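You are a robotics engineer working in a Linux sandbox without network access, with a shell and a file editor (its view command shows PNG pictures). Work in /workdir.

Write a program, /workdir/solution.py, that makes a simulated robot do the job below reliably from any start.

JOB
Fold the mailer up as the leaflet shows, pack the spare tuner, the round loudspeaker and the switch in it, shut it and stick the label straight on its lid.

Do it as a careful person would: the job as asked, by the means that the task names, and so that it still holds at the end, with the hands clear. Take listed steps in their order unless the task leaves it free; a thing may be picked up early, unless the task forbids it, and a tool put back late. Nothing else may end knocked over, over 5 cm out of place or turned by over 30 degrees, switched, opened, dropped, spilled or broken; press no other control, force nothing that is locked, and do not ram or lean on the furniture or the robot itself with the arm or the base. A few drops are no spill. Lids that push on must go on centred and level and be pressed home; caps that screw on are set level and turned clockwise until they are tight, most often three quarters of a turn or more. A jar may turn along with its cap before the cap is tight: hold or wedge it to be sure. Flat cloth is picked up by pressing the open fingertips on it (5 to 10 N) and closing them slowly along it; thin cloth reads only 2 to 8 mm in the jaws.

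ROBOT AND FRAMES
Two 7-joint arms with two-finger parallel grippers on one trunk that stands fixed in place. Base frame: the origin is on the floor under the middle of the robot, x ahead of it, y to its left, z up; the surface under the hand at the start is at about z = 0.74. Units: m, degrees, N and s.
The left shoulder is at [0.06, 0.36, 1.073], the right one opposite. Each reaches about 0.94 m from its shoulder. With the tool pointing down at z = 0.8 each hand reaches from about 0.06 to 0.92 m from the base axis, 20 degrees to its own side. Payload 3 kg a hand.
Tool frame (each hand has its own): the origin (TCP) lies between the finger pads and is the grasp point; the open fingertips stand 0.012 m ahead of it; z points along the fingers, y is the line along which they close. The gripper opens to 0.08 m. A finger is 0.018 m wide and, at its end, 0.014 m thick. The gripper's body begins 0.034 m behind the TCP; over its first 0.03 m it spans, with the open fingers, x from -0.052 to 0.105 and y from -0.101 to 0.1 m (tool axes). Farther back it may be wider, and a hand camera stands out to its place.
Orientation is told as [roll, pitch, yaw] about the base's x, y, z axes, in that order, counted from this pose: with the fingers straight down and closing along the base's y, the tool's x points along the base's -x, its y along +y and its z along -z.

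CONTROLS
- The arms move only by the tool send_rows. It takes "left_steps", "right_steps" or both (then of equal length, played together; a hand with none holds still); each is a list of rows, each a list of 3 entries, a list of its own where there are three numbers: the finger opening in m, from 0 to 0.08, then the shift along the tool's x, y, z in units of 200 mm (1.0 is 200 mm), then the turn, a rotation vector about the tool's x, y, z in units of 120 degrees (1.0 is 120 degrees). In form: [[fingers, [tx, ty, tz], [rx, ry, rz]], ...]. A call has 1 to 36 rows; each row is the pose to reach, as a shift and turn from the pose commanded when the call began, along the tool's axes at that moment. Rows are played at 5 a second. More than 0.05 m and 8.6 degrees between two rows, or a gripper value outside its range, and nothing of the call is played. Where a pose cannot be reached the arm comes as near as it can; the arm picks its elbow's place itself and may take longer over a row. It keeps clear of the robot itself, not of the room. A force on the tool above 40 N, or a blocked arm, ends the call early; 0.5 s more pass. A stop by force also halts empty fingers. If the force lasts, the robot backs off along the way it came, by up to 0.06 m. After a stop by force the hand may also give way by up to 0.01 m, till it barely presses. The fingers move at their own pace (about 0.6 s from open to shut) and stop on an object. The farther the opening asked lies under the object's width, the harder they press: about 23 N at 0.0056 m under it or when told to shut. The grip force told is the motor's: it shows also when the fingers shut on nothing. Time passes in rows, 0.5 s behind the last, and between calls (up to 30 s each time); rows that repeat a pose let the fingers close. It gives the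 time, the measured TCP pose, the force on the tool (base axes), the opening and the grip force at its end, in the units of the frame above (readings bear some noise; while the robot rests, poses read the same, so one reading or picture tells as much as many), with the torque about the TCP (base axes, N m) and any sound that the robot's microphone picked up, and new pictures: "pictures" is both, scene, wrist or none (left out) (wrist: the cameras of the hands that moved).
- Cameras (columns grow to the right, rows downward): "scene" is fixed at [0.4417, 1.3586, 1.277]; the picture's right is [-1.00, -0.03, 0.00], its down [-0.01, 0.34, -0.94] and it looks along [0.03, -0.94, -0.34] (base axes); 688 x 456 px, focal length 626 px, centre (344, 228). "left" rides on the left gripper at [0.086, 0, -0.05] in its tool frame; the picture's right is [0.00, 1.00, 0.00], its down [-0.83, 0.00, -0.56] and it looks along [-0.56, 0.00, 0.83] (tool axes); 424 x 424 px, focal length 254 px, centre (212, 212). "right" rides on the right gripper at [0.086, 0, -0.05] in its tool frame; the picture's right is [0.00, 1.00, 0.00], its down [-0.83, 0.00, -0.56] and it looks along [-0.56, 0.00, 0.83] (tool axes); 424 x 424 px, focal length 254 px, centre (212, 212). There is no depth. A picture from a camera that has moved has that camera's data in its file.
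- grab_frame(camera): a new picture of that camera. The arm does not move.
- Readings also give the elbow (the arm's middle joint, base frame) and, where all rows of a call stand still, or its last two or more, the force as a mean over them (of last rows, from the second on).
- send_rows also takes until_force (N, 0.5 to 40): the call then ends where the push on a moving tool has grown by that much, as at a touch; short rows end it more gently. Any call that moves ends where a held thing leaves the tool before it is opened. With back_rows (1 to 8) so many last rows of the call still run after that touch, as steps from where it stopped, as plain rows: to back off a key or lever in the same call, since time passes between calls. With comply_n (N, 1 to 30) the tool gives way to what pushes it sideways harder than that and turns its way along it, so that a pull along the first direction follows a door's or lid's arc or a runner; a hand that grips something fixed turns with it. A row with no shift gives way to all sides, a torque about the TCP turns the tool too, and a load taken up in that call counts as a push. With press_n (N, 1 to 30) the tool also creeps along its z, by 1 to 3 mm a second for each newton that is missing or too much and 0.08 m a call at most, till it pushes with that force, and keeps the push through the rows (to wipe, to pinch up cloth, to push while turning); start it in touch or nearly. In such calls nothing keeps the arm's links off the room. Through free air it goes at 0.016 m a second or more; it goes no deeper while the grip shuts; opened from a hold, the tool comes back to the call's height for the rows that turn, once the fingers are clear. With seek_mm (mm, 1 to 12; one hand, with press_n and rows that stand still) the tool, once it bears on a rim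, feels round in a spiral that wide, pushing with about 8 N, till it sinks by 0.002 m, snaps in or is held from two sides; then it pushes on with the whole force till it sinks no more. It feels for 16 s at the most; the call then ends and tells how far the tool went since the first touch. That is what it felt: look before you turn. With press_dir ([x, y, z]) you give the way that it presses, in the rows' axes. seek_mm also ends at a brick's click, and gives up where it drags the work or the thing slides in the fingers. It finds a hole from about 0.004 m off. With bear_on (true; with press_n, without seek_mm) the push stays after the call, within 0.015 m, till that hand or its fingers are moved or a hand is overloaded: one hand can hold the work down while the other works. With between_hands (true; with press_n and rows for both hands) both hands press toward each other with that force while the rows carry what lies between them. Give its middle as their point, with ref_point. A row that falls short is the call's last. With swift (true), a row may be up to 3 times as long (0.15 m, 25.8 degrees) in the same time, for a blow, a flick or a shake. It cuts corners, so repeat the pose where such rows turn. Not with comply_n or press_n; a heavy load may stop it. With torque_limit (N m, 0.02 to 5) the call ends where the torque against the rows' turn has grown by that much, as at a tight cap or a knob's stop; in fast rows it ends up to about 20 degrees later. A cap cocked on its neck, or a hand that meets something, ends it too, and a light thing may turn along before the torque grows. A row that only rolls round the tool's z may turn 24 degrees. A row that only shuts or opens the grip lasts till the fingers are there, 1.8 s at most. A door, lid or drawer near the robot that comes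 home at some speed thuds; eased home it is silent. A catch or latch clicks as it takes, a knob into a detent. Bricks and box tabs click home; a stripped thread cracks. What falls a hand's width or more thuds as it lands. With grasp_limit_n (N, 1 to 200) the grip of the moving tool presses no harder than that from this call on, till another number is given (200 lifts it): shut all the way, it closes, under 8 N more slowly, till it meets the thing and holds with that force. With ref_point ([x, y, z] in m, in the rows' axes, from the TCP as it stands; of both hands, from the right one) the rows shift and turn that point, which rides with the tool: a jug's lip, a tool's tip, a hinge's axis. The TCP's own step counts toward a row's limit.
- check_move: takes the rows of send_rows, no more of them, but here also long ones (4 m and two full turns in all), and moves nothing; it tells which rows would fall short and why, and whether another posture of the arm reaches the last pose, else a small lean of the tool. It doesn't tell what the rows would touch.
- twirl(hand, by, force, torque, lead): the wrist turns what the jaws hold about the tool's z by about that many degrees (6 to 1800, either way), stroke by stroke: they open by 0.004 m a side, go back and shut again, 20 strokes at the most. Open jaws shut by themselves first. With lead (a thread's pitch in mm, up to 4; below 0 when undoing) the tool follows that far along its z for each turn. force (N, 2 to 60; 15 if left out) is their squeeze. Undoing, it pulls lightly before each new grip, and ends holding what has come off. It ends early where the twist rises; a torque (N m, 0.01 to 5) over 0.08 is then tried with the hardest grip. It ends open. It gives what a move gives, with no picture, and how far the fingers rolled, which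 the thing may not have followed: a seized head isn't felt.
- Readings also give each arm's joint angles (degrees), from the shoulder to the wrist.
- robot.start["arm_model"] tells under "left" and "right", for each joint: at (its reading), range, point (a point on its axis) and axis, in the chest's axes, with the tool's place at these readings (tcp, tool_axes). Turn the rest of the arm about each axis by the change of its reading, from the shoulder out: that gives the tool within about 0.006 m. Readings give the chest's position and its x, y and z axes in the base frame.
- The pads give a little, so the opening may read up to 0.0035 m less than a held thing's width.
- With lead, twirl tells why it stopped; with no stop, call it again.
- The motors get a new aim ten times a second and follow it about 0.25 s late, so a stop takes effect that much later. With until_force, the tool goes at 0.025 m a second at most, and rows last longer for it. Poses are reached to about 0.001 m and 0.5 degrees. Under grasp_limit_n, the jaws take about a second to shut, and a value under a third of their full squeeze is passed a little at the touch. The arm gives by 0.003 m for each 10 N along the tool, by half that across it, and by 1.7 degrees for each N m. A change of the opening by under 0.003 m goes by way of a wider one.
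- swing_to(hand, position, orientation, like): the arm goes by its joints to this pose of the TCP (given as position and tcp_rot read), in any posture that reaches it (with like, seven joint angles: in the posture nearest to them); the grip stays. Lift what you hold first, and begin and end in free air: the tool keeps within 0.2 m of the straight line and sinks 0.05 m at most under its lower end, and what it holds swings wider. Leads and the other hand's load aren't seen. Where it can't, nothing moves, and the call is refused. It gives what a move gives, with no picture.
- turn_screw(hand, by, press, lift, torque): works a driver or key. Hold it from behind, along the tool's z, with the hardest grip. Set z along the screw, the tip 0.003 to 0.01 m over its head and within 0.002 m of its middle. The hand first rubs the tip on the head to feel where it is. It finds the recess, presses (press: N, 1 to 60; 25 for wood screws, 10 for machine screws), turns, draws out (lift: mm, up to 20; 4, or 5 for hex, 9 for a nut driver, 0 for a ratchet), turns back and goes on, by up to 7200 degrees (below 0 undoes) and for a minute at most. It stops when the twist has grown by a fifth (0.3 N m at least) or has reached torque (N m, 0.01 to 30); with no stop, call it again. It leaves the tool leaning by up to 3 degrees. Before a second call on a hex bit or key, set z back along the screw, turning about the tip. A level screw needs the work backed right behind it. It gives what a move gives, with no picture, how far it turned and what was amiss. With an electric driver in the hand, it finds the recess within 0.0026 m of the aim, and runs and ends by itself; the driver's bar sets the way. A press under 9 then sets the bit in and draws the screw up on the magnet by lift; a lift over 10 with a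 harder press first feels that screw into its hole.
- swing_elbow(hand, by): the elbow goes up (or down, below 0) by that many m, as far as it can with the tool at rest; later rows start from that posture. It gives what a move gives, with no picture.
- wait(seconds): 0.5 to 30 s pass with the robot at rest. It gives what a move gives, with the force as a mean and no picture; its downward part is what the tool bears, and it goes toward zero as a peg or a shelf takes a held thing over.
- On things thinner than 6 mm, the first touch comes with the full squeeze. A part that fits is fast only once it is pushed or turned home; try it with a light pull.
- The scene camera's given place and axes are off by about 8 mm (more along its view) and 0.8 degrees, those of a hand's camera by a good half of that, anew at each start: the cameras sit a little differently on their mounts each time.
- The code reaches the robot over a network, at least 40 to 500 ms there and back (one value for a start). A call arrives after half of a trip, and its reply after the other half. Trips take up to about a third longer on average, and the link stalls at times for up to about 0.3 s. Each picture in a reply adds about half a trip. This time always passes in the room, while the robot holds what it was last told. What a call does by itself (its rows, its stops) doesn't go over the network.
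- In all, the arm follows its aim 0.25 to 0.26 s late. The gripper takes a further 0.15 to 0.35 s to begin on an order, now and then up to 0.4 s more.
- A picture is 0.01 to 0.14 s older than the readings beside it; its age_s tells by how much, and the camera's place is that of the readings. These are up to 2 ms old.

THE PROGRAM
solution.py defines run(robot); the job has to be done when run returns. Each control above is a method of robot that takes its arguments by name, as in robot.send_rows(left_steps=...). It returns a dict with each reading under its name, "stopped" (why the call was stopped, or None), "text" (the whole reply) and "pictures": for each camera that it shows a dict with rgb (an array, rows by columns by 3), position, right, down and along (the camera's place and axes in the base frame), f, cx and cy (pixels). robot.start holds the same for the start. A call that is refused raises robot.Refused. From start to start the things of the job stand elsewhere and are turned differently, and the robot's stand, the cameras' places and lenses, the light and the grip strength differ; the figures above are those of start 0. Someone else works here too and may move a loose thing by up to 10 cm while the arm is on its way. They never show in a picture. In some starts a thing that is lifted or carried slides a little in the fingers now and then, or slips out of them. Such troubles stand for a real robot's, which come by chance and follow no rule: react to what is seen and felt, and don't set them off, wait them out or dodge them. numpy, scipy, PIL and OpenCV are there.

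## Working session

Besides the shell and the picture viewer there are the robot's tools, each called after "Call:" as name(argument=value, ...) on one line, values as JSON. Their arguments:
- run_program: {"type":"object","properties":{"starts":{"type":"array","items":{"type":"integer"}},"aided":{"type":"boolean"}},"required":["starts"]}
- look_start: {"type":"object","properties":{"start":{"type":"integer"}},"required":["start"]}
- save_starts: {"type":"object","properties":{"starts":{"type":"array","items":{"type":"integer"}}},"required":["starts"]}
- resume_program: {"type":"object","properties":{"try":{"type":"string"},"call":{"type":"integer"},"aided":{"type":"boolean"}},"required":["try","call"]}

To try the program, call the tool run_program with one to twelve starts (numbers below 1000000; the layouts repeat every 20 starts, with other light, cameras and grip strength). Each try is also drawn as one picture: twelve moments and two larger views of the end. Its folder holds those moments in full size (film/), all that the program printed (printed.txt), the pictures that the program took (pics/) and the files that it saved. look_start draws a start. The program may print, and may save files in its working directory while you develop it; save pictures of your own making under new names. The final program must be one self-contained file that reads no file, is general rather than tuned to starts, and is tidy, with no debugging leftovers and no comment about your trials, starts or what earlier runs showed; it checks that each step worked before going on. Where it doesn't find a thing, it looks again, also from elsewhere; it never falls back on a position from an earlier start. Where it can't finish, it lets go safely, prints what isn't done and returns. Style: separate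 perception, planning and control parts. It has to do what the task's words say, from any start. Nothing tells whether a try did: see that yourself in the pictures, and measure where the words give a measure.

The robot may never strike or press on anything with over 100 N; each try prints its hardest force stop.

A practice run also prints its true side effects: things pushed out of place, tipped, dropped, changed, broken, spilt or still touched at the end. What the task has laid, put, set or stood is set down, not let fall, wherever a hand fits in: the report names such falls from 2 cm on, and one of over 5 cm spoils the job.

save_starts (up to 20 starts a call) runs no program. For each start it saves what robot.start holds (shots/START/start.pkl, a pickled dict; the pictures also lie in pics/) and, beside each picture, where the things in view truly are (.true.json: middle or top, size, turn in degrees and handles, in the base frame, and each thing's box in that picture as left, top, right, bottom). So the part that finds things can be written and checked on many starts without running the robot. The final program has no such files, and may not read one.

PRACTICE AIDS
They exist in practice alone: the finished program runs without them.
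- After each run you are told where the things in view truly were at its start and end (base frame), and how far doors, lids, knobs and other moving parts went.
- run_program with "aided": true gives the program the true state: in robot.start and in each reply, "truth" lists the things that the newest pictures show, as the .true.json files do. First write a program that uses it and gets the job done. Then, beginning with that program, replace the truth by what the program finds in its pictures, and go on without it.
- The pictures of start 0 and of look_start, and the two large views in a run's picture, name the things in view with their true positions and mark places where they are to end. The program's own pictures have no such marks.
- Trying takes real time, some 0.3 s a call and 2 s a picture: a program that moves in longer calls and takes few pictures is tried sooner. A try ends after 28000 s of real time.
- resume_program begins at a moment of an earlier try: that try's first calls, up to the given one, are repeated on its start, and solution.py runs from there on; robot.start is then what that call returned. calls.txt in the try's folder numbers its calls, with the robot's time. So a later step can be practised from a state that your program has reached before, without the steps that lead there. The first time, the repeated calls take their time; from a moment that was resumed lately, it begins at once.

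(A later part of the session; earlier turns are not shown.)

```bash
cd /workdir && ls && ls dev && wc -l dev/*.py src/*.py 2>/dev/null; cat dev/build.py; cat dev/t1.py; cat dev/sum.sh; cat dev/lg.sh
```

```text
dev
old
pics
runs
shots
solution.py
src
start0
view
build.py
cal.py
cal2.py
clear.py
dbg.py
dry.py
dryall.sh
ed.py
hinges.py
last.sh
lg.sh
lib.py
looks.py
lv.sh
maps.py
matplotlib_free.py
mk.py
mont.py
pl.py
rect.py
rooms.pkl
rooms.py
sum.sh
summ.py
t1.py
t2.py
t3.py
x0.py
x1.py
x2.py
x3.py
x4.py
x5.py
x6.py
x7.py
x8.py
    11 dev/build.py
    23 dev/cal.py
    23 dev/cal2.py
    56 dev/clear.py
   104 dev/dbg.py
    57 dev/dry.py
     7 dev/ed.py
    19 dev/hinges.py
   116 dev/lib.py
    13 dev/looks.py
    24 dev/maps.py
     3 dev/matplotlib_free.py
     4 dev/mk.py
    14 dev/mont.py
    20 dev/pl.py
    22 dev/rect.py
    11 dev/rooms.py
    11 dev/summ.py
    14 dev/t1.py
    28 dev/t2.py
    12 dev/t3.py
    12 dev/x0.py
    23 dev/x1.py
    54 dev/x2.py
    36 dev/x3.py
    47 dev/x4.py
    35 dev/x5.py
    14 dev/x6.py
    20 dev/x7.py
    19 dev/x8.py
   125 src/ctl.py
   226 src/geom.py
   276 src/percep.py
   522 src/plan.py
   699 src/steps.py
  2700 total
import sys,json,glob
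# build.py tail.py [until=title] [run:start:title ...]
tail=sys.argv[1]; sts=[]; until=None
for a in sys.argv[2:]:
    if a.startswith('until='): until=a[6:]; continue
    r,s,t=a.split(':'); d=glob.glob(f'/workdir/runs/{int(r):03d}_start{s}')+glob.glob(f'/workdir/runs/{int(r):03d}_start{s}_*'); d=d[0]
    st=[json.loads(l) for l in open(d+'/marks.txt') if t in json.loads(l)['name']][0]; sts.append(st)
    print('resume',d.replace('/workdir/',''),st['call'],st['name'])
parts=[open(f'/workdir/src/{n}.py').read() for n in('geom','percep','plan','ctl','steps')]
src=''.join(parts)+f'\nSTATES={sts!r}\nUNTIL={until!r}\n'+open('/workdir/dev/dbg.py').read()+open(tail).read()
compile(src,'s','exec'); open('/workdir/solution.py','w').write(src)
def run(robot):
    job = begin(robot); steps = job.steps(); names = [s[0] for s in steps]
    try:
        if not STATE:
            job.survey()
            if TRUTH: log('   survey', offset(job))
        for s in steps[names.index(STATE['name']) if STATE else 0:]:
            mark(job, s[0])
            if UNTIL and UNTIL in s[0]: return
            job.attempt(*s)
        mark(job, 'end')
    except Trouble as e:
        log('GAVE UP', e)
    job.retreat()
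# sum.sh run [pattern]
for x in /workdir/runs/$1*; do echo "#### $(basename $x)"; grep -E "${2:-BAD|TROUBLE|GAVE|refused|check|  #|clicks [01]|^== end|label at}" $x/log.txt | grep -v "held thing left\|heard\|# [0-9]* hardest\|changed by as much" | sed 's/ \+/ /g; s/the force on the tool passed its limit at 40 N.*measured one/40N/; s/approached as far as the arm can//' | cut -c1-${W:-170} | head -${N:-14}; tail -n 5 $x/printed.txt | grep -A5 -i "error\|Traceback"; done
# lg.sh dir from-title [n lines]
grep -v "place \[\|# [0-9]* hardest" /workdir/runs/$1/log.txt | sed 's/ \+/ /g; s/the force on the tool passed its limit at 40 N.*measured one/40N/; s/approached as far as the arm can//; s/; the commanded pose.*//' | sed -n "/== $2/,\$p" | cut -c1-${W:-200} | head -${3:-40}
```

```bash
cd /workdir && cat src/geom.py src/ctl.py
```

```text
import re
from contextlib import suppress
from functools import partial

import cv2
import numpy as np
from scipy import ndimage, optimize
from scipy.spatial.transform import Rotation

TABLE = 740.0
HANDS = ('left', 'right')
SIDE = {'left': -1, 'right': 1}
OTHER = {'left': 'right', 'right': 'left'}
SHOULDER = {'left': (60.0, 360.0), 'right': (60.0, -360.0)}
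FLIP = np.diag([1.0, -1.0, -1.0])


def vec(*values):
    return np.array(values, float)


def sin(degrees):
    return np.sin(np.radians(degrees))


def cos(degrees):
    return np.cos(np.radians(degrees))


def bearing(v):
    return np.degrees(np.arctan2(v[1], v[0]))


def wrap(angle, middle=0.0, period=360.0):
    """The angle, shifted by whole periods to lie nearest to middle."""
    return (angle - middle + period / 2) % period - period / 2 + middle


def span(first, last, step):
    """Evenly spaced values from first to last, at most step apart."""
    return np.linspace(first, last, max(1, int(np.ceil(abs(last - first) / step))) + 1)


def turn(axis, degrees):
    return cv2.Rodrigues(np.asarray(axis, float) * np.radians(degrees))[0]


def yaw_matrix(degrees):
    return turn((0, 0, 1), degrees)


def tool_axes(posture):
    """Tool axes for (azimuth of the camera's side, pitch towards that side, roll)."""
    return Rotation.from_euler('ZYX', posture, degrees=True).as_matrix() @ FLIP


def posture_of(axes):
    return Rotation.from_matrix(axes @ FLIP).as_euler('ZYX', degrees=True)


def make_pose(point, posture, grip, at=(0, 0, 0)):
    """The pose [x, y, z, azimuth, pitch, roll, grip] that puts the tool's point `at` on `point`."""
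    return np.r_[np.asarray(point, float) - tool_axes(posture) @ np.asarray(at, float), posture, grip]


def shifted(pose, x=0.0, y=0.0, z=0.0, grip=None):
    pose = pose + vec(x, y, z, 0, 0, 0, 0)
    if grip is not None:
        pose[..., 6] = grip
    return pose


def swung(pose, pivot, axis, degrees):
    """The pose, turned about an axis through the pivot."""
    rotation = turn(axis, degrees)
    return np.r_[pivot + rotation @ (pose[:3] - pivot), posture_of(rotation @ tool_axes(pose[3:6])), pose[6]]


class Frame:
    """A level frame: an origin and a yaw in the robot's base frame."""

    def __init__(self, origin, yaw):
        self.origin, self.yaw = np.array(origin, float), float(yaw)
        self.axes = yaw_matrix(yaw)

    def to_base(self, points):
        return np.asarray(points, float) @ self.axes.T + self.origin

    def to_local(self, points):
        return (np.asarray(points, float) - self.origin) @ self.axes

    def place(self, poses):
        """Poses of this frame as poses of the base frame."""
        poses = np.array(poses, float)
        poses[..., :3] = self.to_base(poses[..., :3])
        poses[..., 3] += self.yaw
        return poses

    def moved(self, x=0.0, y=0.0, z=0.0, yaw=0.0):
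        """This frame, shifted along its own axes and turned."""
        return Frame(self.to_base((x, y, z)), self.yaw + yaw)

    def local(self, poses):
        poses = np.array(poses, float)
        poses[..., :3] = self.to_local(poses[..., :3])
        poses[..., 3] -= self.yaw
        return poses


# The blank lies in its own frame: origin under the middle of the base, y towards the lid.
CARD = 3.0
BASE_X, BASE_Y, WALL, EAR_X, TOP, INNER = 93.2, 53.5, 55.0, 90.0, 6.9, 52.0
LID_Y, TUCK_Y, TUCK, WING_X = 108.5, 212.0, 48.0, 82.0
SIDE_WALL, LID_TOP = 9.5, 55.5
LABEL_X, LABEL_Y = 40.0, 33.0


def mirrored(half):
    return half + [(-x, y) for x, y in reversed(half) if x]


def panel_table():
    """Per panel: its parent, a point of its crease, the way it extends, and its flat outline."""
    ear = [(90, 55.3), (134.5, 55.3), (138.5, 59), (138.5, 90), (114, 104.1), (90, 105.6)]
    panels = {
        'base': (None, (0, 53.5), (0, -1), mirrored([(93.2, -53.5), (93.2, 53.5)])),
        'front wall': ('base', (0, -53.5), (0, -1),
                       mirrored([(0, -97), (8, -100), (11, -108), (90, -108), (90, -53.5)])),
        'back wall': ('base', (0, 53.5), (0, 1), mirrored([(90, 53.5), (90, 108.5)])),
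        'lid': ('back wall', (0, 108.5), (0, 1), mirrored([(82, 108.5), (82, 212)])),
        'tuck flap': ('lid', (0, 212), (0, 1),
                      mirrored([(76.7, 212), (76.7, 238), (74.3, 249), (66.5, 257), (55.5, 259.8)])),
    }
    for name, s in SIDE.items():
        side = {
            'front ear': ('front wall', 90, [(x, -y) for x, y in ear]),
            'back ear': ('back wall', 90, ear),
            'outer wall': ('base', 93.2, [(93.2, -54.3), (148.2, -54.3), (148.2, 54.3), (93.2, 54.3)]),
            'wall top': (name + ' outer wall', 148.2, [(148.2, -50), (155.1, -50), (155.1, 50), (148.2, 50)]),
            'inner wall': (name + ' wall top', 155.1,
                           [(155.1, -50), (207.4, -47.5), (207.4, 47.5), (155.1, 50)]),
            'lid wing': ('lid', 82, [(82, 112), (90, 113), (97, 116), (104, 122), (112, 131),
                                     (127.1, 154), (127.1, 188.6), (82, 205)]),
        }
        for part, (parent, crease, outline) in side.items():
            panels[f'{name} {part}'] = (parent, (s * crease, 0), (s, 0), [(s * x, y) for x, y in outline])
    return panels


PANELS = panel_table()


class Shape:
    """Slabs that are hinged to each other, and the blend of log colours in which they stand out."""

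    def __init__(self, panels, thickness, blend, spacing, levels=()):
        self.panels, self.thickness, self.blend = panels, thickness, np.float32(blend)
        self.corners, self.rims = {}, {}
        for name, (_, _, _, outline) in panels.items():
            corners, rim = np.array(outline, float), []
            low, high = dict(levels).get(name, (0, thickness))
            for first, last in zip(corners, np.roll(corners, -1, 0)):
                length = np.linalg.norm(last - first)
                count = max(1, round(length / spacing))
                for point in first + np.outer(np.arange(0.5, count) / count, last - first):
                    rim.append([(*point, low), (*point, high), (*point + (last - first) / length, high)])
            self.rims[name] = np.array(rim)
            self.corners[name] = np.array([[(*point, z) for point in corners] for z in (low, high)])
        self.owner = np.repeat(list(panels), [len(rim) for rim in self.rims.values()])

    def bent(self, points, angles):
        """Each panel's points, where these crease angles put them."""
        motions = {None: (np.eye(3), np.zeros(3))}
        for name, (parent, crease, outward, _) in self.panels.items():
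            rotation, shift = motions[parent]
            own = turn((outward[1], -outward[0], 0), angles.get(name, 0.0))
            pivot = vec(*crease, self.thickness / 2)
            motions[name] = rotation @ own, shift + rotation @ (pivot - own @ pivot)
        return {name: flat @ motions[name][0].T + motions[name][1] for name, flat in points.items()}


def slab(outline, thickness, blend, spacing):
    return Shape({'slab': (None, (0, 0), (0, 1), outline)}, thickness, blend, spacing)


def solid(blend, *pieces):
    """A rigid shape of upright prisms: each an outline, its lower level and its upper one."""
    return Shape({k: (None, (0, 0), (0, 1), outline) for k, (outline, _, _) in enumerate(pieces)}, 0, blend, 3,
                 {k: levels for k, (_, *levels) in enumerate(pieces)})


def oblong(width, first, last):
    return mirrored([(width / 2, first), (width / 2, last)])


def disc(radius):
    return [(radius * cos(angle), radius * sin(angle)) for angle in range(0, 360, 12)]


class Thing:
    """A shape at a place, with the angles of its creases."""

    def __init__(self, shape, frame, angles=()):
        self.shape, self.frame, self.angles = shape, frame, dict(angles)

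    def rims(self):
        """Along every panel's rim: a point of its lower face, one of its upper face, and the next one there."""
        return self.frame.to_base(np.concatenate(list(self.shape.bent(self.shape.rims, self.angles).values())))

    def faces(self):
        return [self.frame.to_base(faces) for faces in self.shape.bent(self.shape.corners, self.angles).values()]


BRIGHT_TAN, TAN, RED = (-3, 7, -3), (-5, 10.3, -5), (5, -5, 0)
LIGHT, WHITE, GREY, DULL = (0.3, 0.4, 0.3), (0, 0, 1), (-1.5, 0, 1.5), (-4, 3.3, 0.4)
BLANK = Shape(PANELS, CARD, BRIGHT_TAN, 6)
MAILER = Shape(PANELS, CARD, TAN, 6)
BOARD = slab(oblong(150, -120, 120), 6, BRIGHT_TAN, 8)
LABEL = slab(oblong(80, -33, 33), 0.3, WHITE, 3)
FEEDER = slab(oblong(120, -8.4, 109.6), 75, GREY, 6)
LEAFLET, LEAFLET_SLOPE = slab(oblong(420, 0, 328), 2, WHITE, 10), 54.0
PART_SHAPES = {
    'loudspeaker': solid(DULL, (disc(24), 0, 2), (disc(15.5), 2, 22)),
    'tuner': solid(DULL, (oblong(59.5, -19.5, 19.5), 0, 15)),
    'switch': solid(DULL, (oblong(34.5, -10.7, 10.7), 0, 19)),
}


class Trouble(Exception):
    """A step didn't go as it should."""


class Arms:
    """Drives both arms along paths of poses in the base frame and keeps track of their aims."""

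    def __init__(self, robot):
        self.robot = robot
        self.reading = robot.start
        self.clicks = 0
        self.aim = {}
        for hand in HANDS:
            self.aim[hand] = self.pose(hand)

    def note(self, reply):
        if 'left_position' in reply:
            self.reading = reply
        self.clicks += str(reply.get('heard', '')).count('click')
        return reply

    def pose(self, hand):
        """The measured pose."""
        point = vec(*self.reading[hand + '_position']) * 1000
        level = Rotation.from_euler('xyz', self.reading[hand + '_tcp_rot'], degrees=True)
        posture = (level * Rotation.from_euler('z', 180, degrees=True)).as_euler('ZYX', degrees=True)
        known = hand in self.aim
        posture[0] = wrap(posture[0], self.aim[hand][3] if known else wrist_middle(hand, point))
        return np.r_[point, posture, self.aim[hand][6] if known else min(80.0, self.opening(hand))]

    def opening(self, hand):
        return self.reading[hand + '_gripper_width'] * 1000

    def force(self, hand):
        return vec(*self.reading.get(hand + '_mean force', self.reading[hand + '_ft_force']))

    def rows(self, paths, speed, spin):
        """Each hand's poses at five a second; the hands pass their waypoints together."""
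        now = {hand: self.aim[hand] for hand in paths}
        rows = {hand: [] for hand in paths}
        for k in range(max(len(path) for path in paths.values())):
            goal, count = {}, 1
            for hand, path in paths.items():
                goal[hand] = path[min(k, len(path) - 1)].copy()
                goal[hand][3] = wrap(goal[hand][3], now[hand][3])
                step = goal[hand] - now[hand]
                seconds = max(np.linalg.norm(step[:3]) / speed, np.linalg.norm(step[3:6]) / spin)
                count = max(count, int(np.ceil(5 * seconds - 1e-6)))
            for hand in paths:
                part = np.linspace(now[hand], goal[hand], count + 1)[1:]
                part[:, 6] = goal[hand][6]
                rows[hand].extend(part)
            now = goal
        return rows

    def steps(self, hand, rows):
        start, axes = self.aim[hand][:3], tool_axes(self.aim[hand][3:6])
        return [[float(row[6]) / 1000, (axes.T @ (row[:3] - start) / 200).tolist(),
                 (Rotation.from_matrix(axes.T @ tool_axes(row[3:6])).as_rotvec(degrees=True) / 120).tolist()]
                for row in rows]

    def move(self, paths, speed=200.0, spin=35.0, rest=0, **options):
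        """Play the hands' paths together; tell why the move was stopped, or None. A slow move goes on after a jolt."""
        paths = {hand: np.atleast_2d(np.array(path, float)) for hand, path in paths.items()}
        rows = {hand: part + part[-1:] * rest for hand, part in self.rows(paths, speed, spin).items()}
        jolts = 2 if speed <= 60 else 0
        while (count := min(36, *map(len, rows.values()))):
            while any(np.abs(part[count - 1] - self.aim[hand])[3:6].sum() > 160 for hand, part in rows.items()):
                count -= 1
            steps = {hand + '_steps': self.steps(hand, part[:count]) for hand, part in rows.items()}
            reply = self.note(self.robot.send_rows(**steps, **options))
            stopped = reply['stopped'] or next((key for key in reply if 'out of reach' in key), '')
            row = re.search(r'row (\d+)', stopped)
            count = min(count, int(row[1])) if row else count
            self.aim.update({hand: part[count - 1].copy() for hand, part in rows.items()})
            if not stopped:
                rows = {hand: part[count:] for hand, part in rows.items()}
                continue
            jolted = 'passed its limit' in stopped
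            paths = {hand: [self.pose(hand), *part[count - 1:]] for hand, part in rows.items()}
            for hand in HANDS:
                if jolted and hand not in rows and np.linalg.norm((self.aim[hand] - self.pose(hand))[:3]) > 2:
                    paths[hand] = [self.aim[hand]]
            self.aim.update({hand: self.pose(hand) for hand in paths})
            if not ('left the tool' in stopped or jolted and jolts):
                return stopped
            jolts -= jolted
            rows = self.rows(paths, min(speed, 15) if jolted else speed, spin)
        return None

    def can_follow(self, hand, path):
        for speed in (125, 250, 500):
            rows = self.rows({hand: np.array(path)}, speed, 0.3 * speed)[hand]
            if len(rows) <= 36:
                break
        reply = self.robot.check_move(**{hand + '_steps': self.steps(hand, rows[:36])})
        if 'short' in reply['text']: log('   check', hand, reply['text'][:260])
        return 'would fall short' not in reply['text']

    def wait(self, seconds):
        for part in np.diff(span(0, seconds, 30)):
            self.note(self.robot.wait(seconds=float(part)))

    def look(self, camera):
        return self.note(self.robot.grab_frame(camera=camera))['pictures'][camera]

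    def joints(self, hand):
        return np.array(self.reading[hand + '_joint angles'])

    def swing(self, hand, pose, joints):
        """Go by the joints to a pose, in the posture nearest to these angles; tell whether there was a way."""
        level = Rotation.from_euler('ZYX', pose[3:6], degrees=True) * Rotation.from_euler('z', 180, degrees=True)
        try:
            reply = self.note(self.robot.swing_to(hand=hand, position=(pose[:3] / 1000).tolist(), like=joints.tolist(),
                                                  orientation=level.as_euler('xyz', degrees=True).tolist()))
        except self.robot.Refused as refusal:
            log('   refused', hand, str(refusal)[:150])
            return False
        self.aim[hand] = np.r_[pose[:6], self.aim[hand][6]]
        if reply['stopped']:
            self.aim[hand] = self.pose(hand)
            raise Trouble(reply['stopped'])
        return True
```

```bash
cd /workdir && cat src/plan.py
```

```text
TIP, FINGER_X = 12.3, 8.6
HIGH = 285.0
STAND_X = 215.0
BACK_CHAIN = TUCK_Y + TUCK - BASE_Y
HAND_BODY = np.array([(x, y, -34) for x in (-18, 18) for y in (-101, -50, 50, 101)]
                     + [(x, y, -34) for x in (-52, 70, 105) for y in (-17, 17)]
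                     + [(0, -103, -100), (0, 103, -100), (105, 0, -70)]
                     + [(46 * cos(a), 46 * sin(a), z) for a in range(0, 360, 90) for z in (-140, -215)])


def hand_points(poses):
    """The corners of the fingers, the gripper's body and the camera at these poses."""
    points = []
    for pose in poses:
        fingers = [(x, side * (pose[6] / 2 + thickness), z)
                   for x in (-FINGER_X, FINGER_X) for side in (-1, 1) for thickness, z in ((14, TIP), (26, -30))]
        points.append(pose[:3] + np.r_[HAND_BODY, fingers] @ tool_axes(pose[3:6]).T)
    return np.concatenate(points)


def card_points(angles):
    """Points along the rims of the mailer's panels, in its own frame."""
    return Thing(MAILER, Frame((0, 0, 0), 0), angles).rims()[::4, 0]


class Room:
    """What stands round the mailer: blocks on the table, the leaflet, the wall on the right, the table's near edge."""

    def __init__(self, wall_y):
        self.blocks, self.leaflet, self.wall_y, self.edge_x = {}, None, wall_y, STAND_X

    def add(self, name, frame, half_x, half_y, height):
        self.blocks[name] = Frame((*frame.origin[:2], TABLE), frame.yaw), vec(half_x, half_y, height)

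    def clearance(self, points):
        """How far each point is from the nearest obstacle; below zero inside of one."""
        distance = points[..., 1] - self.wall_y
        for frame, size in self.blocks.values():
            beyond = np.abs(frame.to_local(points)) - size
            distance = np.minimum(distance, np.linalg.norm(np.maximum(beyond, 0), axis=-1) + np.minimum(beyond.max(-1), 0))
        if self.leaflet is not None:
            x, y, z = np.moveaxis(self.leaflet.to_local(points), -1, 0)
            face = np.maximum(z * cos(LEAFLET_SLOPE) - y * sin(LEAFLET_SLOPE), z - 268)
            distance = np.minimum(distance, np.maximum(face, np.maximum(np.abs(x) - 215, y - 280)))
        return distance

    def crowding(self, points, origins, yaw):
        """For each origin of the mailer, a cost that rises as its points near an obstacle or its base the table's edge."""
        placed = origins[:, None] + points @ yaw_matrix(yaw).T
        gap = np.minimum(self.clearance(placed), np.maximum(placed[..., 0] - STAND_X + 20, placed[..., 2] - TABLE)).min(1)
        margin = origins[:, 0] - BASE_X * abs(cos(yaw)) - BASE_Y * abs(sin(yaw)) - self.edge_x
        return 20 * np.logaddexp(0, -gap / 5) + 10 * np.logaddexp(0, -margin / 5)

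    def drag_path(self, points, start, goal):
        """Frames that take the mailer with these points from start to goal, clear of what stands round it."""
        shift, swing = goal.origin - start.origin, wrap(goal.yaw - start.yaw)
        count = int(max(np.linalg.norm(shift) / 30, abs(swing) / 10)) + 1
        shares = np.r_[0, 0, np.linspace(0, 1, count + 1), 1, 1]
        offsets = np.stack(np.meshgrid(span(-150, 150, 15), span(-150, 150, 15), 0), -1).reshape(-1, 3)
        detours = ((offsets[:, None] - offsets) ** 2).sum(2) / 50 ** 2
        direct = np.linalg.norm(offsets, axis=1).argmin()
        costs, choices = np.where(np.arange(len(offsets)) == direct, 0, np.inf), []
        for share in shares[1:]:
            choices.append((costs + detours).argmin(1))
            costs = (costs + detours).min(1) + self.crowding(points, start.origin + share * shift + offsets,
                                                             start.yaw + share * swing)
        frames, chosen = [], direct
        for share, choice in zip(shares[:0:-1], choices[::-1]):
            frames.append(Frame(start.origin + share * shift + offsets[chosen], start.yaw + share * swing))
            chosen = choice[chosen]
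        return frames[::-1]


# Balls that fill an arm: along the forearm, across the wrist, and in the hand (their centres in the tool's frame).
HAND_BALLS = np.array([(0, 0, -207), (0, 0, -150), (0, -82, -88), (0, 0, -70), (0, 82, -88), (87, 0, -58), (0, 0, -15)])
BALLS = vec(65, 60, 55, 50, 50, 55, 55, 55, 58, 48, 28, 40, 28, 24, 40)


def gap_between(arms, others, hands=False):
    """For each outline of one arm, its gap to the outlines of the other; hand against hand counts only if asked."""
    gaps = np.linalg.norm(arms[:, None, :, None] - others[:, None], axis=4) - BALLS - BALLS[:, None]
    if not hands:
        gaps[..., -6:, -6:] = np.inf
    return gaps.min((1, 2, 3))


def wrist_middle(hand, point):
    """The azimuth in the middle of what the wrist can turn to, with the tool at this point."""
    return bearing(np.asarray(point[:2]) - SHOULDER[hand]) + (225.0 if hand == 'right' else 135.0)


class ArmModel:
    """An arm's kinematics in the base frame, from the model that the robot tells at the start."""

    def __init__(self, start, hand):
        model, chest = start['arm_model'][hand], np.array(start['chest axes']).T
        origin = np.array(start['chest position'])
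        self.hand = hand
        self.at, self.limits = np.array(model['at']), np.array(model['range'])
        self.points = 1000 * (np.array(model['point']) @ chest.T + origin)
        self.axes = np.array(model['axis']) @ chest.T
        self.tcp = 1000 * (chest @ model['tcp'] + origin)
        self.tool = chest @ np.array(model['tool_axes']).T

    def forward(self, joints):
        """For rows of joint angles: the joints' points with the TCP behind them, their axes, the tool's axes."""
        count = len(joints)
        rotation, shift, points, axes = np.tile(np.eye(3), (count, 1, 1)), np.zeros((count, 3)), [], []
        for k, (point, axis) in enumerate(zip(self.points, self.axes)):
            own = Rotation.from_rotvec(np.outer(np.radians(joints[:, k] - self.at[k]), axis)).as_matrix()
            points.append(rotation @ point + shift)
            axes.append(rotation @ axis)
            rotation = rotation @ own
            shift = points[-1] - rotation @ point
        return np.stack(points + [rotation @ self.tcp + shift], 1), np.stack(axes, 1), rotation @ self.tool

    def outline(self, joints):
        """For rows of joint angles: the centres of the BALLS."""
        points, axes, tool = self.forward(np.atleast_2d(joints))
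        wrist, tcp = points[:, 4], points[:, 7]
        return np.concatenate([np.linspace(points[:, 3], wrist, 6, axis=1),
                               wrist[:, None] + axes[:, 5, None] * vec(-80, 80)[:, None],
                               tcp[:, None] + HAND_BALLS @ tool.transpose(0, 2, 1)], 1)

    def approach(self, joints, pose, rounds):
        """Move by the least joint motion towards a pose, as the robot does; also gives points, Jacobians, misfits."""
        for _ in range(rounds):
            points, axes, tool = self.forward(joints)
            jacobian = np.concatenate([np.cross(axes, points[:, 7:] - points[:, :7]) / 1000, axes], 2)
            error = np.c_[(pose[:3] - points[:, 7]) / 1000,
                          Rotation.from_matrix(tool_axes(pose[3:6]) @ tool.transpose(0, 2, 1)).as_rotvec()]
            square = jacobian.transpose(0, 2, 1) @ jacobian + 1e-4 * np.eye(6)
            step = np.degrees(jacobian @ np.linalg.solve(square, error[..., None]))[..., 0]
            joints = joints + step / np.maximum(1, np.abs(step).max(1, keepdims=True) / 30)
        return joints, points, jacobian, np.linalg.norm(error, axis=1)

    def strain(self, joints, points, jacobian, misfit, other, room):
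        """How near each posture is to joint limits, singular poses, the other arm and the room."""
        margin = np.minimum(joints - self.limits[:, 0], self.limits[:, 1] - joints).min(1)
        weakest = np.linalg.svd(jacobian, compute_uv=False)[:, -1]
        balls = self.outline(joints)
        apart = np.full(len(joints), np.inf) if other is None else gap_between(balls, other)
        folded = (np.linalg.norm(balls - self.points[0], axis=2) - BALLS)[:, 5:].min(1)
        return np.c_[np.exp(np.minimum(9, (9 - margin) / 5)), np.exp((0.05 - weakest) / 0.025),
                     np.exp((15 - apart) / 15) + np.exp(np.minimum(9, -apart / 5)),
                     np.exp((room.wall_y + 130 - points[:, 2:7, 1].min(1)) / 12),
                     np.exp((20 - (room.clearance(balls) - BALLS)[:, :10].min(1)) / 10),
                     np.exp((1130 - points[:, 3, 2]) / 40), np.exp((170 + SIDE[self.hand] * points[:, 3, 1]) / 40),
                     np.exp((172 - folded) / 12), np.abs(joints[:, 2]) / 400 + np.exp((np.abs(joints[:, 4]) - 145) / 20),
                     200 * misfit]

    def halfway(self, first, last):
        """A pose, with its joint angles, on the way between two postures, up and away from the trunk."""
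        joints = (first + last)[None] / 2
        ends = self.forward(np.array([first, last]))[0][:, 7]
        tool = self.forward(joints)[2][0]
        point = np.r_[max(ends[:, 0].mean(), 480), ends[:, 1].mean(), ends[:, 2].max() + 20 + 70 * np.hypot(*tool[:2, 2])]
        pose = np.r_[point, posture_of(tool), 0]
        return pose, self.approach(joints, pose, 12)[0][0]

    def postures(self, poses, other, room):
        """The arm's ways of following the poses, the easiest first: the strain, and the joint angles along the way."""
        random = np.random.default_rng(0)
        heading = SIDE[self.hand] * bearing(poses[0][:2] - self.points[0, :2])
        swivel = random.uniform(-50, 90, 90)
        seeds = np.c_[heading - swivel, random.uniform(-10, 45, 90), swivel, np.full(90, 130),
                      random.uniform(-140, 140, 90), random.uniform(-15, 80, 90), random.uniform(-200, 110, 90)]
        track, worst = [wrap(self.approach(seeds, poses[0], 25)[0], self.limits.mean(1))], 0
        for pose in dense(poses):
            state = self.approach(track[-1], pose, 3)
            track.append(state[0])
            worst = np.maximum(worst, self.strain(*state, other, room))
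        track, ways = np.stack(track[1:], 1), []
        for k in worst.sum(1).argsort():
            if len(ways) < 4 and all(np.abs(track[k, 0] - joints[0]).max() > 25 for _, joints in ways):
                ways.append((worst[k].sum(), track[k]))
        self.worst = worst[worst.sum(1).argmin()]
        return ways


def stage_strain(room, models, stage):
    """The least strain with which the hands, one after the other, take up their work: {hand: poses}."""
    (first, poses), *rest = stage.items()
    options = []
    for strain, joints in models[first].postures(from_above(poses), None, room):
        if options and strain > min(options) - 1:
            break
        beside = models[first].outline(joints[-1])
        more = sum(models[hand].postures(from_above(poses), beside, room)[0][0] for hand, poses in rest)
        options.append(strain + more)
    return min(options)


def dense(poses, step=35.0, angle=12.0):
    """The path with poses put in between, each azimuth reached the short way round."""
    out = [np.array(poses[0], float)]
    for pose in poses[1:]:
        pose = np.r_[pose[:3], wrap(pose[3], out[-1][3]), pose[4:]]
        change = pose - out[-1]
        count = int(np.ceil(max(np.linalg.norm(change[:3]) / step, np.linalg.norm(change[3:6]) / angle, 1e-6)))
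        out.extend(np.linspace(out[-1], pose, count + 1)[1:])
    return np.array(out)


def raised(pose, height):
    return np.r_[pose[:2], max(pose[2], height), pose[3:]]


def from_above(poses):
    return np.array([raised(poses[0], TABLE + HIGH), *poses])


def on_side(side, poses):
    """Poses that were planned for the mailer's right, for the given side."""
    poses = np.array(poses, float)
    if side == 'left':
        poses[..., [0, 5]] *= -1
        poses[..., 3] = 180 - poses[..., 3]
    return poses


def best_place(room, models, start, angles, work, avoid):
    """Where there is room for the mailer, and for each stage of the hands' work: {hand: poses}."""
    def nearness(place):
        return np.exp(-(((places - place) / (50, 60, 1, 15)) ** 2).sum(1))

    points = np.concatenate([card_points(angles), *[hand_points(poses) for stage in work for poses in stage.values()]])
    points = points[np.unique(np.round(points / 6), axis=0, return_index=True)[1]]
    origins = np.stack(np.meshgrid(span(330, 570, 15), span(-240, 210, 15), TABLE), -1).reshape(-1, 3)
    liking = (((origins[:, :2] - (490, 0)) / (150, 250)) ** 2).sum(1) + np.linalg.norm(origins - start.origin, axis=1) / 500
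    yaws = span(-130, -50, 10)
    places = np.concatenate([np.c_[origins, np.full(len(origins), yaw)] for yaw in yaws])
    costs = np.concatenate([room.crowding(points, origins, yaw) + liking + ((yaw + 90) / 30) ** 2 for yaw in yaws])
    costs += sum(10 * nearness(np.r_[frame.origin, frame.yaw]) for frame in avoid)
    shunned, options = np.zeros(len(costs)), []
    for _ in range(12):
        k = (costs + shunned).argmin()
        frame = Frame(places[k, :3], places[k, 3])
        strains = [stage_strain(room, models, {hand: frame.place(poses) for hand, poses in stage.items()}) for stage in work]
        options.append((costs[k] + sum(strains), frame))
        log('     place', places[k], 'cost %.1f' % costs[k], 'crowd %.1f' % room.crowding(points, places[k:k + 1, :3], places[k, 3])[0], np.array(strains))
        shunned += sum(strains) * nearness(places[k])
        if (costs + shunned).min() > min(cost for cost, _ in options) - 0.6 * sum(map(len, work)):
            break
    return min(options, key=lambda option: option[0])[1]


def press_pose(x, y, posture, grip, z=CARD):
    """The fingertips stand over this place, their lowest corner at this height."""
    droop = np.abs(tool_axes(posture)[2, :2]) @ (FINGER_X - 1, grip / 2 + 13)
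    return make_pose((x, y, z + droop), posture, grip, (0, 0, TIP))


def arc_point(crease, outward, angle, radius, under):
    """A point of a panel that stands at this angle, `under` below the middle of the card."""
    reach = radius * cos(angle) + under * sin(angle)
    return vec(crease[0] + outward[0] * reach, crease[1] + outward[1] * reach,
               CARD / 2 + radius * sin(angle) - under * cos(angle))


def push_pose(crease, outward, length, angle, posture, grip, gap=0.0, depth=9.0):
    """The fingers' narrow side pushes a panel from behind: at its rim while it is low, then on its face."""
    axes = tool_axes(posture)
    face = -np.sign(axes[:2, 0] @ outward)
    slope = bearing((-axes[:2, 2] @ outward, -axes[2, 2]))
    if angle <= slope:
        point, at = arc_point(crease, outward, angle, length, CARD / 2), (face * (FINGER_X + gap), 0, TIP - depth)
    else:
        point, at = arc_point(crease, outward, angle, length - depth, CARD / 2 + gap), (face * FINGER_X, 0, TIP)
    return make_pose(point, posture, grip, at)


def prise_pose(angle, radius, x, azimuth):
    """The edges of the fingertips bear on the front wall's rim, the wall being at this angle."""
    point = arc_point((x, -BASE_Y), (0, -1), angle, radius, CARD / 2)
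    return make_pose(point, (azimuth, 0, 0), 0, (FINGER_X * sin(azimuth), 0, TIP))


def wall_sweep(x, azimuth):
    return np.array([push_pose((x, -BASE_Y), vec(0, -1), 54.5, angle, (azimuth, 0, 0), 0, -2) for angle in span(14, 140, 8)])


def prise_ways():
    """Ways to prise the front wall: where one hand holds the blank down, and the other's path."""
    ways = ((28, -90, 14, (90, 17, 0)), (55, -90, 27, (90, 17, 0)), (40, 90, -10, (90, 19, 0)),
            (40, -90, -6, (-90, -30, 0)), (40, 90, -3, (-90, -30, 0)))
    return [(press_pose(way * aside, 27, posture, 80),
             [shifted(prise_pose(0, 60, way * x, azimuth), z=6), shifted(prise_pose(45, 50, way * x, azimuth), y=5)])
            for x, azimuth, aside, posture in ways for way in (1, -1)]


def sweep_ways():
    """Ways to push the front wall over: where one hand holds the blank down, and the other's path."""
    return [(press_pose(way * aside, 130, (90, 8, 0), 80), [shifted(sweep[0], y=-10), *sweep[::4]])
            for x, azimuth, aside in ((28, -90, 14), (55, -90, 27), (40, 90, -10)) for way in (1, -1)
            for sweep in [wall_sweep(way * x, azimuth)]]


def share_out(room, models, box, ways):
    """What it costs to hold with either hand in each of these ways: {(hand, number of the way): cost}."""
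    costs = {}
    for k, (hold, path) in enumerate(ways):
        cost = room.crowding(hand_points([hold, *path]), box.origin[None], box.yaw)[0] + 0.4 * (k // 2)
        for hand in HANDS:
            costs[hand, k] = cost + stage_strain(room, models, {hand: box.place([hold]), OTHER[hand]: box.place(path)})
    log('   lifter', sorted((round(float(c), 1), *k) for k, c in costs.items())[:4])
    return costs


def ear_pose(wall, angle, gap=0.0):
    """One finger of the open hand stands behind the right ear of a wall, the ear being at this angle."""
    way = -1 if wall == 'front' else 1
    along, push = vec(cos(angle), -way * sin(angle)), vec(-sin(angle), -way * cos(angle))
    if wall == 'front':
        hinge, posture, height = vec(EAR_X, -BASE_Y), (-90, 0, 0), 26
    else:
        hinge = vec(EAR_X, BASE_Y + np.interp(angle, (0, 40, 90, 160), (6, 0, 0, 8)))
        posture = [np.interp(angle, (0, 20, 80, 160), values)
                   for values in ((-32, -45, -90, -85), (24, 22, 18, 24), (0, 0, 0, 6))]
        height = np.interp(angle, (0, 90), (26, 30))
    radius = np.interp(angle, (0, 45, 90, 135), (39, 35, 34, 37))
    middle = hinge + radius * along - (gap + CARD / 2 + np.abs(push) @ (8.0, 8.6)) * push
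    return make_pose((*middle, height), posture, 80, (0, 47, 6))


def rolled(pose, angle):
    """A pose whose camera side faces right, rolled with the box about the right crease."""
    crease = vec(BASE_X, 0, CARD / 2)
    return np.r_[crease + turn((0, 1, 0), angle) @ (pose[:3] - crease), pose[3], pose[4] + angle, pose[5:]]


def flap_pose(angle, gap=0.0):
    """The shut fingers stand behind the rim of the right flap, the flap being at this angle."""
    rim = arc_point((BASE_X, 0), (1, 0), angle, 114, CARD / 2)
    return make_pose(rim, (-90, 0, 0), 0, (0, 14 + gap, TIP - 11))


def roll_pose(angle, grip, pitch=0.0):
    """The inner finger has pushed the right inner wall over by this angle; the outer one stands outside."""
    crease = vec(BASE_X - TOP * sin(angle / 2), 0, CARD / 2 + WALL + TOP * cos(angle / 2))
    along, outside = vec(-sin(angle), 0, cos(angle)), vec(cos(angle), 0, sin(angle))
    point = crease + 42 * along + outside * CARD / 2
    return make_pose(point, (-90, pitch, 0), grip, (0, grip / 2 + np.interp(angle, (80, 100), (13, 1)), TIP))


def pinch_pose(z):
    return make_pose((BASE_X - 3.5, -2, z), (-90, 4, 12), 0)


def front_hold(hand, x, lean):
    """The open jaws stand astride the front wall, towards the hand's own side."""
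    return on_side(hand, make_pose((x, -BASE_Y, 42), (0, lean, 0), 44))


def side_hold(hand):
    return on_side(hand, make_pose((BASE_X - 3.5, -28, 42), (-90, 22, 0), 34))


def back_wall_pose(angle, gap=0.0):
    """The shut fingers stand behind the tuck flap's rim, the back wall being at this angle."""
    rim = arc_point((-50, BASE_Y), (0, 1), angle, BACK_CHAIN, CARD / 2 + gap)
    return make_pose(rim, (180, 15, 0), 0, (0, -14, TIP - 14))


# Per part: its width in the jaws, how high over its bottom the fingertips stand, the hand's posture in the mailer,
# and the grips: the camera's side as seen from the part, the jaws' place along the part, the part's place in the mailer.
PARTS = {
    'loudspeaker': dict(width=33, over=10, posture=(-90, 12, 0), grips=[(a, 0, (5, 8)) for a in (180, 135, 225, 90)]),
    'tuner': dict(width=40, over=5, posture=(-90, 0, -14), grips=[(0, 15, (-46.5, -2)), (180, -15, (-46.5, -2))]),
    'switch': dict(width=23, over=6, posture=(-90, 0, 14), grips=[(180, 0, (52.5, -17)), (0, 0, (52.5, -6))]),
}


def carry_path(hand, name, grip, part, box):
    """In the mailer's frame: from the jaws round the part, low over the table and over the wall, to the mailer's floor."""
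    width, over, posture, grips = PARTS[name].values()
    facing, along, (x, y) = grips[grip]
    point = part.to_base((along, 0, over))
    azimuth = wrap(part.yaw + facing, wrist_middle(hand, point))
    pick = make_pose(point, (azimuth, posture[1], 0), min(80, width + 34), (0, 0, TIP))
    away = np.r_[point[:2] - SHOULDER[hand], 0]
    distance = np.linalg.norm(away)
    pick = swung(pick, point, np.cross((0, 0, 1), away) / distance, np.clip((305 - distance) / 5, 0, 8))
    pick[3] = wrap(pick[3], azimuth)
    pick = box.local(pick)
    if posture[2]:
        inward = np.sign(x) * width / 2
        place = make_pose((x - inward, y - along * cos(facing), CARD + 0.5), posture, pick[6], (0, inward, TIP + over))
    else:
        place = raised(make_pose((x, y, CARD + over), posture, pick[6], (0, 0, TIP)), 28.5)
    place[3] = wrap(place[3] + box.yaw, wrist_middle(hand, box.origin)) - box.yaw
    side = np.sign(pick[0])
    low = 62 if side < 0 else 110
    beside = np.r_[side * 255, -40, low, place[3:]]
    corner = np.r_[side * max(abs(pick[0]), 255), pick[1], low, 0.7 * pick[3:] + 0.3 * place[3:]]
    return np.array([pick, raised(pick, low), *np.linspace(corner, beside, 3), np.r_[side * 200, -40, 100, place[3:]],
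                     raised(place, 100), place])


def part_grips(room, models, name, part, box):
    """The ways to carry a part, the easiest first: the hand and the grip."""
    options = []
    for hand in HANDS:
        for grip in range(len(PARTS[name]['grips'])):
            poses = from_above(box.place(carry_path(hand, name, grip, part, box)))
            options.append((models[hand].postures(poses, None, room)[0][0] + 0.1 * grip + 2 * (hand == 'right'), hand, grip))
        if min(options)[0] < 3:
            break
    log('   part grips', [(round(float(c), 1), *r) for c, *r in sorted(options)[:3]])
    return [option[1:] for option in sorted(options)]


def in_the_way(box, point):
    """Whether the open mailer would meet a hand that reaches down to this point."""
    x, y = np.abs(box.to_local(point)[0]), box.to_local(point)[1]
    return np.hypot(max(x - 127, 0), y - 56) < 125 or np.hypot(max(x - BASE_X, 0), max(abs(y) - BASE_Y, 0)) < 70


def in_mailer(box, point):
    return (np.abs(box.to_local(point)[:2]) < (BASE_X - SIDE_WALL, BASE_Y)).all()


def lid_point(lid, along, outside=0.0, x=0.0, tuck=None):
    """A point of the lid, which leans forward by `lid`; with the tuck flap's angle, a point of that flap."""
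    point, angle = vec(x, BASE_Y, CARD / 2 + WALL), lid
    if tuck is not None:
        point, angle = lid_point(lid, TUCK_Y - LID_Y, x=x), lid + tuck
    return point + along * vec(0, -sin(angle), cos(angle)) + outside * vec(0, cos(angle), sin(angle))


def wing_pose(angle, gap=0.0):
    """A corner of one fingertip stands behind the right wing, the wing being at this angle."""
    hinge = lid_point(np.interp(angle, (0, 20, 60, 100, 160), (0, 5, 4, 0, -6)), 58, x=WING_X)
    along, outside = vec(cos(angle), -sin(angle), 0), vec(sin(angle), cos(angle), 0)
    radius = np.interp(angle, (0, 45), (31, 36))
    posture = [np.interp(angle, (0, 30, 160), values) for values in ((-5, -15, -85), (32, 31, 26), (0, 1, 8))]
    return make_pose(hinge + radius * along + (gap + CARD / 2) * outside, posture, 80, (-FINGER_X, 54, TIP))


def fork_pose(angle, grip):
    """The jaws stand loosely round the right end of the tuck flap, and lean forward by this angle."""
    crease = lid_point(0, 0, x=50, tuck=0)
    return swung(make_pose(crease + (0, 0, 10), (0, 12, 0), grip, (0, 0, TIP)), crease, (1, 0, 0), angle)


# The angles of the lid and of the tuck flap on the way down: pushed by the flap alone, then with a hand on each.
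TUCK_ALONE = [(0, 34), (1, 45), (3, 60), (5, 70), (8, 80), (14, 85), (20, 88), (28, 90), (36, 92)]
TUCK_GUIDED = [(36, 92), (44, 102), (50, 114), (56, 116), (62, 115), (68, 112)]


def tuck_pose(lid, tuck, gap=0.0):
    """The fingertips bear on the tuck flap: first with their ends on its rim, then with their edges on its face."""
    angle = lid + tuck
    pitch = np.interp(angle, (105, 165), (15, 30))
    radius = np.interp(angle, (105, 106, 165), (TUCK, TUCK - FINGER_X, 31))
    at = (-FINGER_X if angle > 105.5 else 0, 0, TIP + gap)
    return make_pose(lid_point(lid, radius, CARD / 2, 28, tuck), (-90, pitch, 0), 40, at)


def lid_pose(lid, gap=0.0):
    """The fingertips bear on the middle of the lid from behind."""
    posture = (90, np.interp(lid, (60, 90), (20, 0)), 0)
    return make_pose(lid_point(lid, 52, CARD / 2 + gap, -28), posture, 40, (-FINGER_X, 0, TIP))


LABEL_PLACE = Frame((15, 0, LID_TOP), 0)


def label_pose(slope, swing, grip, bend):
    """In the label's frame: the lower pad, sloping and swung to the left, meets the near edge, bent up by `bend`."""
    edge = vec(0, -11 - 22 * cos(bend), 22 * sin(bend))
    pose = make_pose(edge, (0, 0, 90 - slope), grip, (0, grip / 2, 0))
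    axes = tool_axes(pose[3:6])
    pose = swung(pose, pose[:3] + (TIP - 7) * axes[:, 2], axes[:, 1], abs(swing))
    return on_side('right' if swing >= 0 else 'left', pose)


def label_approach(slope, swing):
    """In the label's frame: the lower pad passes under the jutting edge and bends it up."""
    wide = (10 + 16 * sin(slope)) / cos(slope)
    under = label_pose(slope, swing, wide, 0)
    bending = [shifted(label_pose(slope, swing, wide, bend), y=2 - bend / 15) for bend in (0, 10, 18)]
    return np.array([shifted(under, y=-22, z=20), shifted(under, y=-22, z=-3), shifted(under, z=-3), *bending,
                     shifted(label_pose(slope, swing, 16, 18), y=1)])


def label_work(hand, swing):
    """In the mailer's frame: where one hand lays the label on the lid, and where the other presses it on."""
    slope = np.interp(abs(swing), (0, 30, 50), (36, 37, 42))
    return {hand: [LABEL_PLACE.place(shifted(label_pose(slope, swing, 16, 20), y=-2, z=9, grip=0))],
            OTHER[hand]: [LABEL_PLACE.place(press_pose(0, 14, (90 - swing / 2, 28, 0), 14, 1))]}


def label_path(hand, slope, swing, label, box):
    """In the base frame: to the label's edge, up from the feeder, across, and down to just over the lid."""
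    before, taken = label.place(label_approach(slope, swing)[[1, -1]])
    laid = box.place(label_work(hand, swing)[hand][0])
    return np.array([before, taken, raised(taken, TABLE + 150), raised(laid, TABLE + 150), laid])


def label_grips(room, models, label, box):
    """The ways to hold the label, the easiest first: the hand, its slope and its swing."""
    options = []
    for hand in HANDS:
        presser = box.place(label_work(hand, 0)[OTHER[hand]])
        pressing = models[OTHER[hand]].postures(from_above(presser), None, room)[0][0]
        for slope, size in ((34, 0.1), (44, 0.1), (54, 0.1), (37, 30), (46, 30), (56, 30), (46, 50), (56, 50)):
            for swing in (size, -size):
                path = label_path(hand, slope, swing, label, box)
                cost = pressing + slope / 20 + size / 50 + (hand == 'left')
                cost += models[hand].postures(from_above(path), None, room)[0][0]
                cost += np.exp((TABLE + 3 - hand_points(path)[:, 2].min()) / 3)
                options.append((cost, hand, slope, swing))
    log('   label grips', [(round(float(c), 1), *r) for c, *r in sorted(options)[:3]])
    return [option[1:] for option in sorted(options)[:6]]


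def view_pose(target, distance, posture):
    """The hand's camera looks at the target with the part of its picture that the fingers leave free."""
    return make_pose(target, posture, 80, vec(86, 0, -50) + distance * vec(-sin(22), 0, cos(22)))
```

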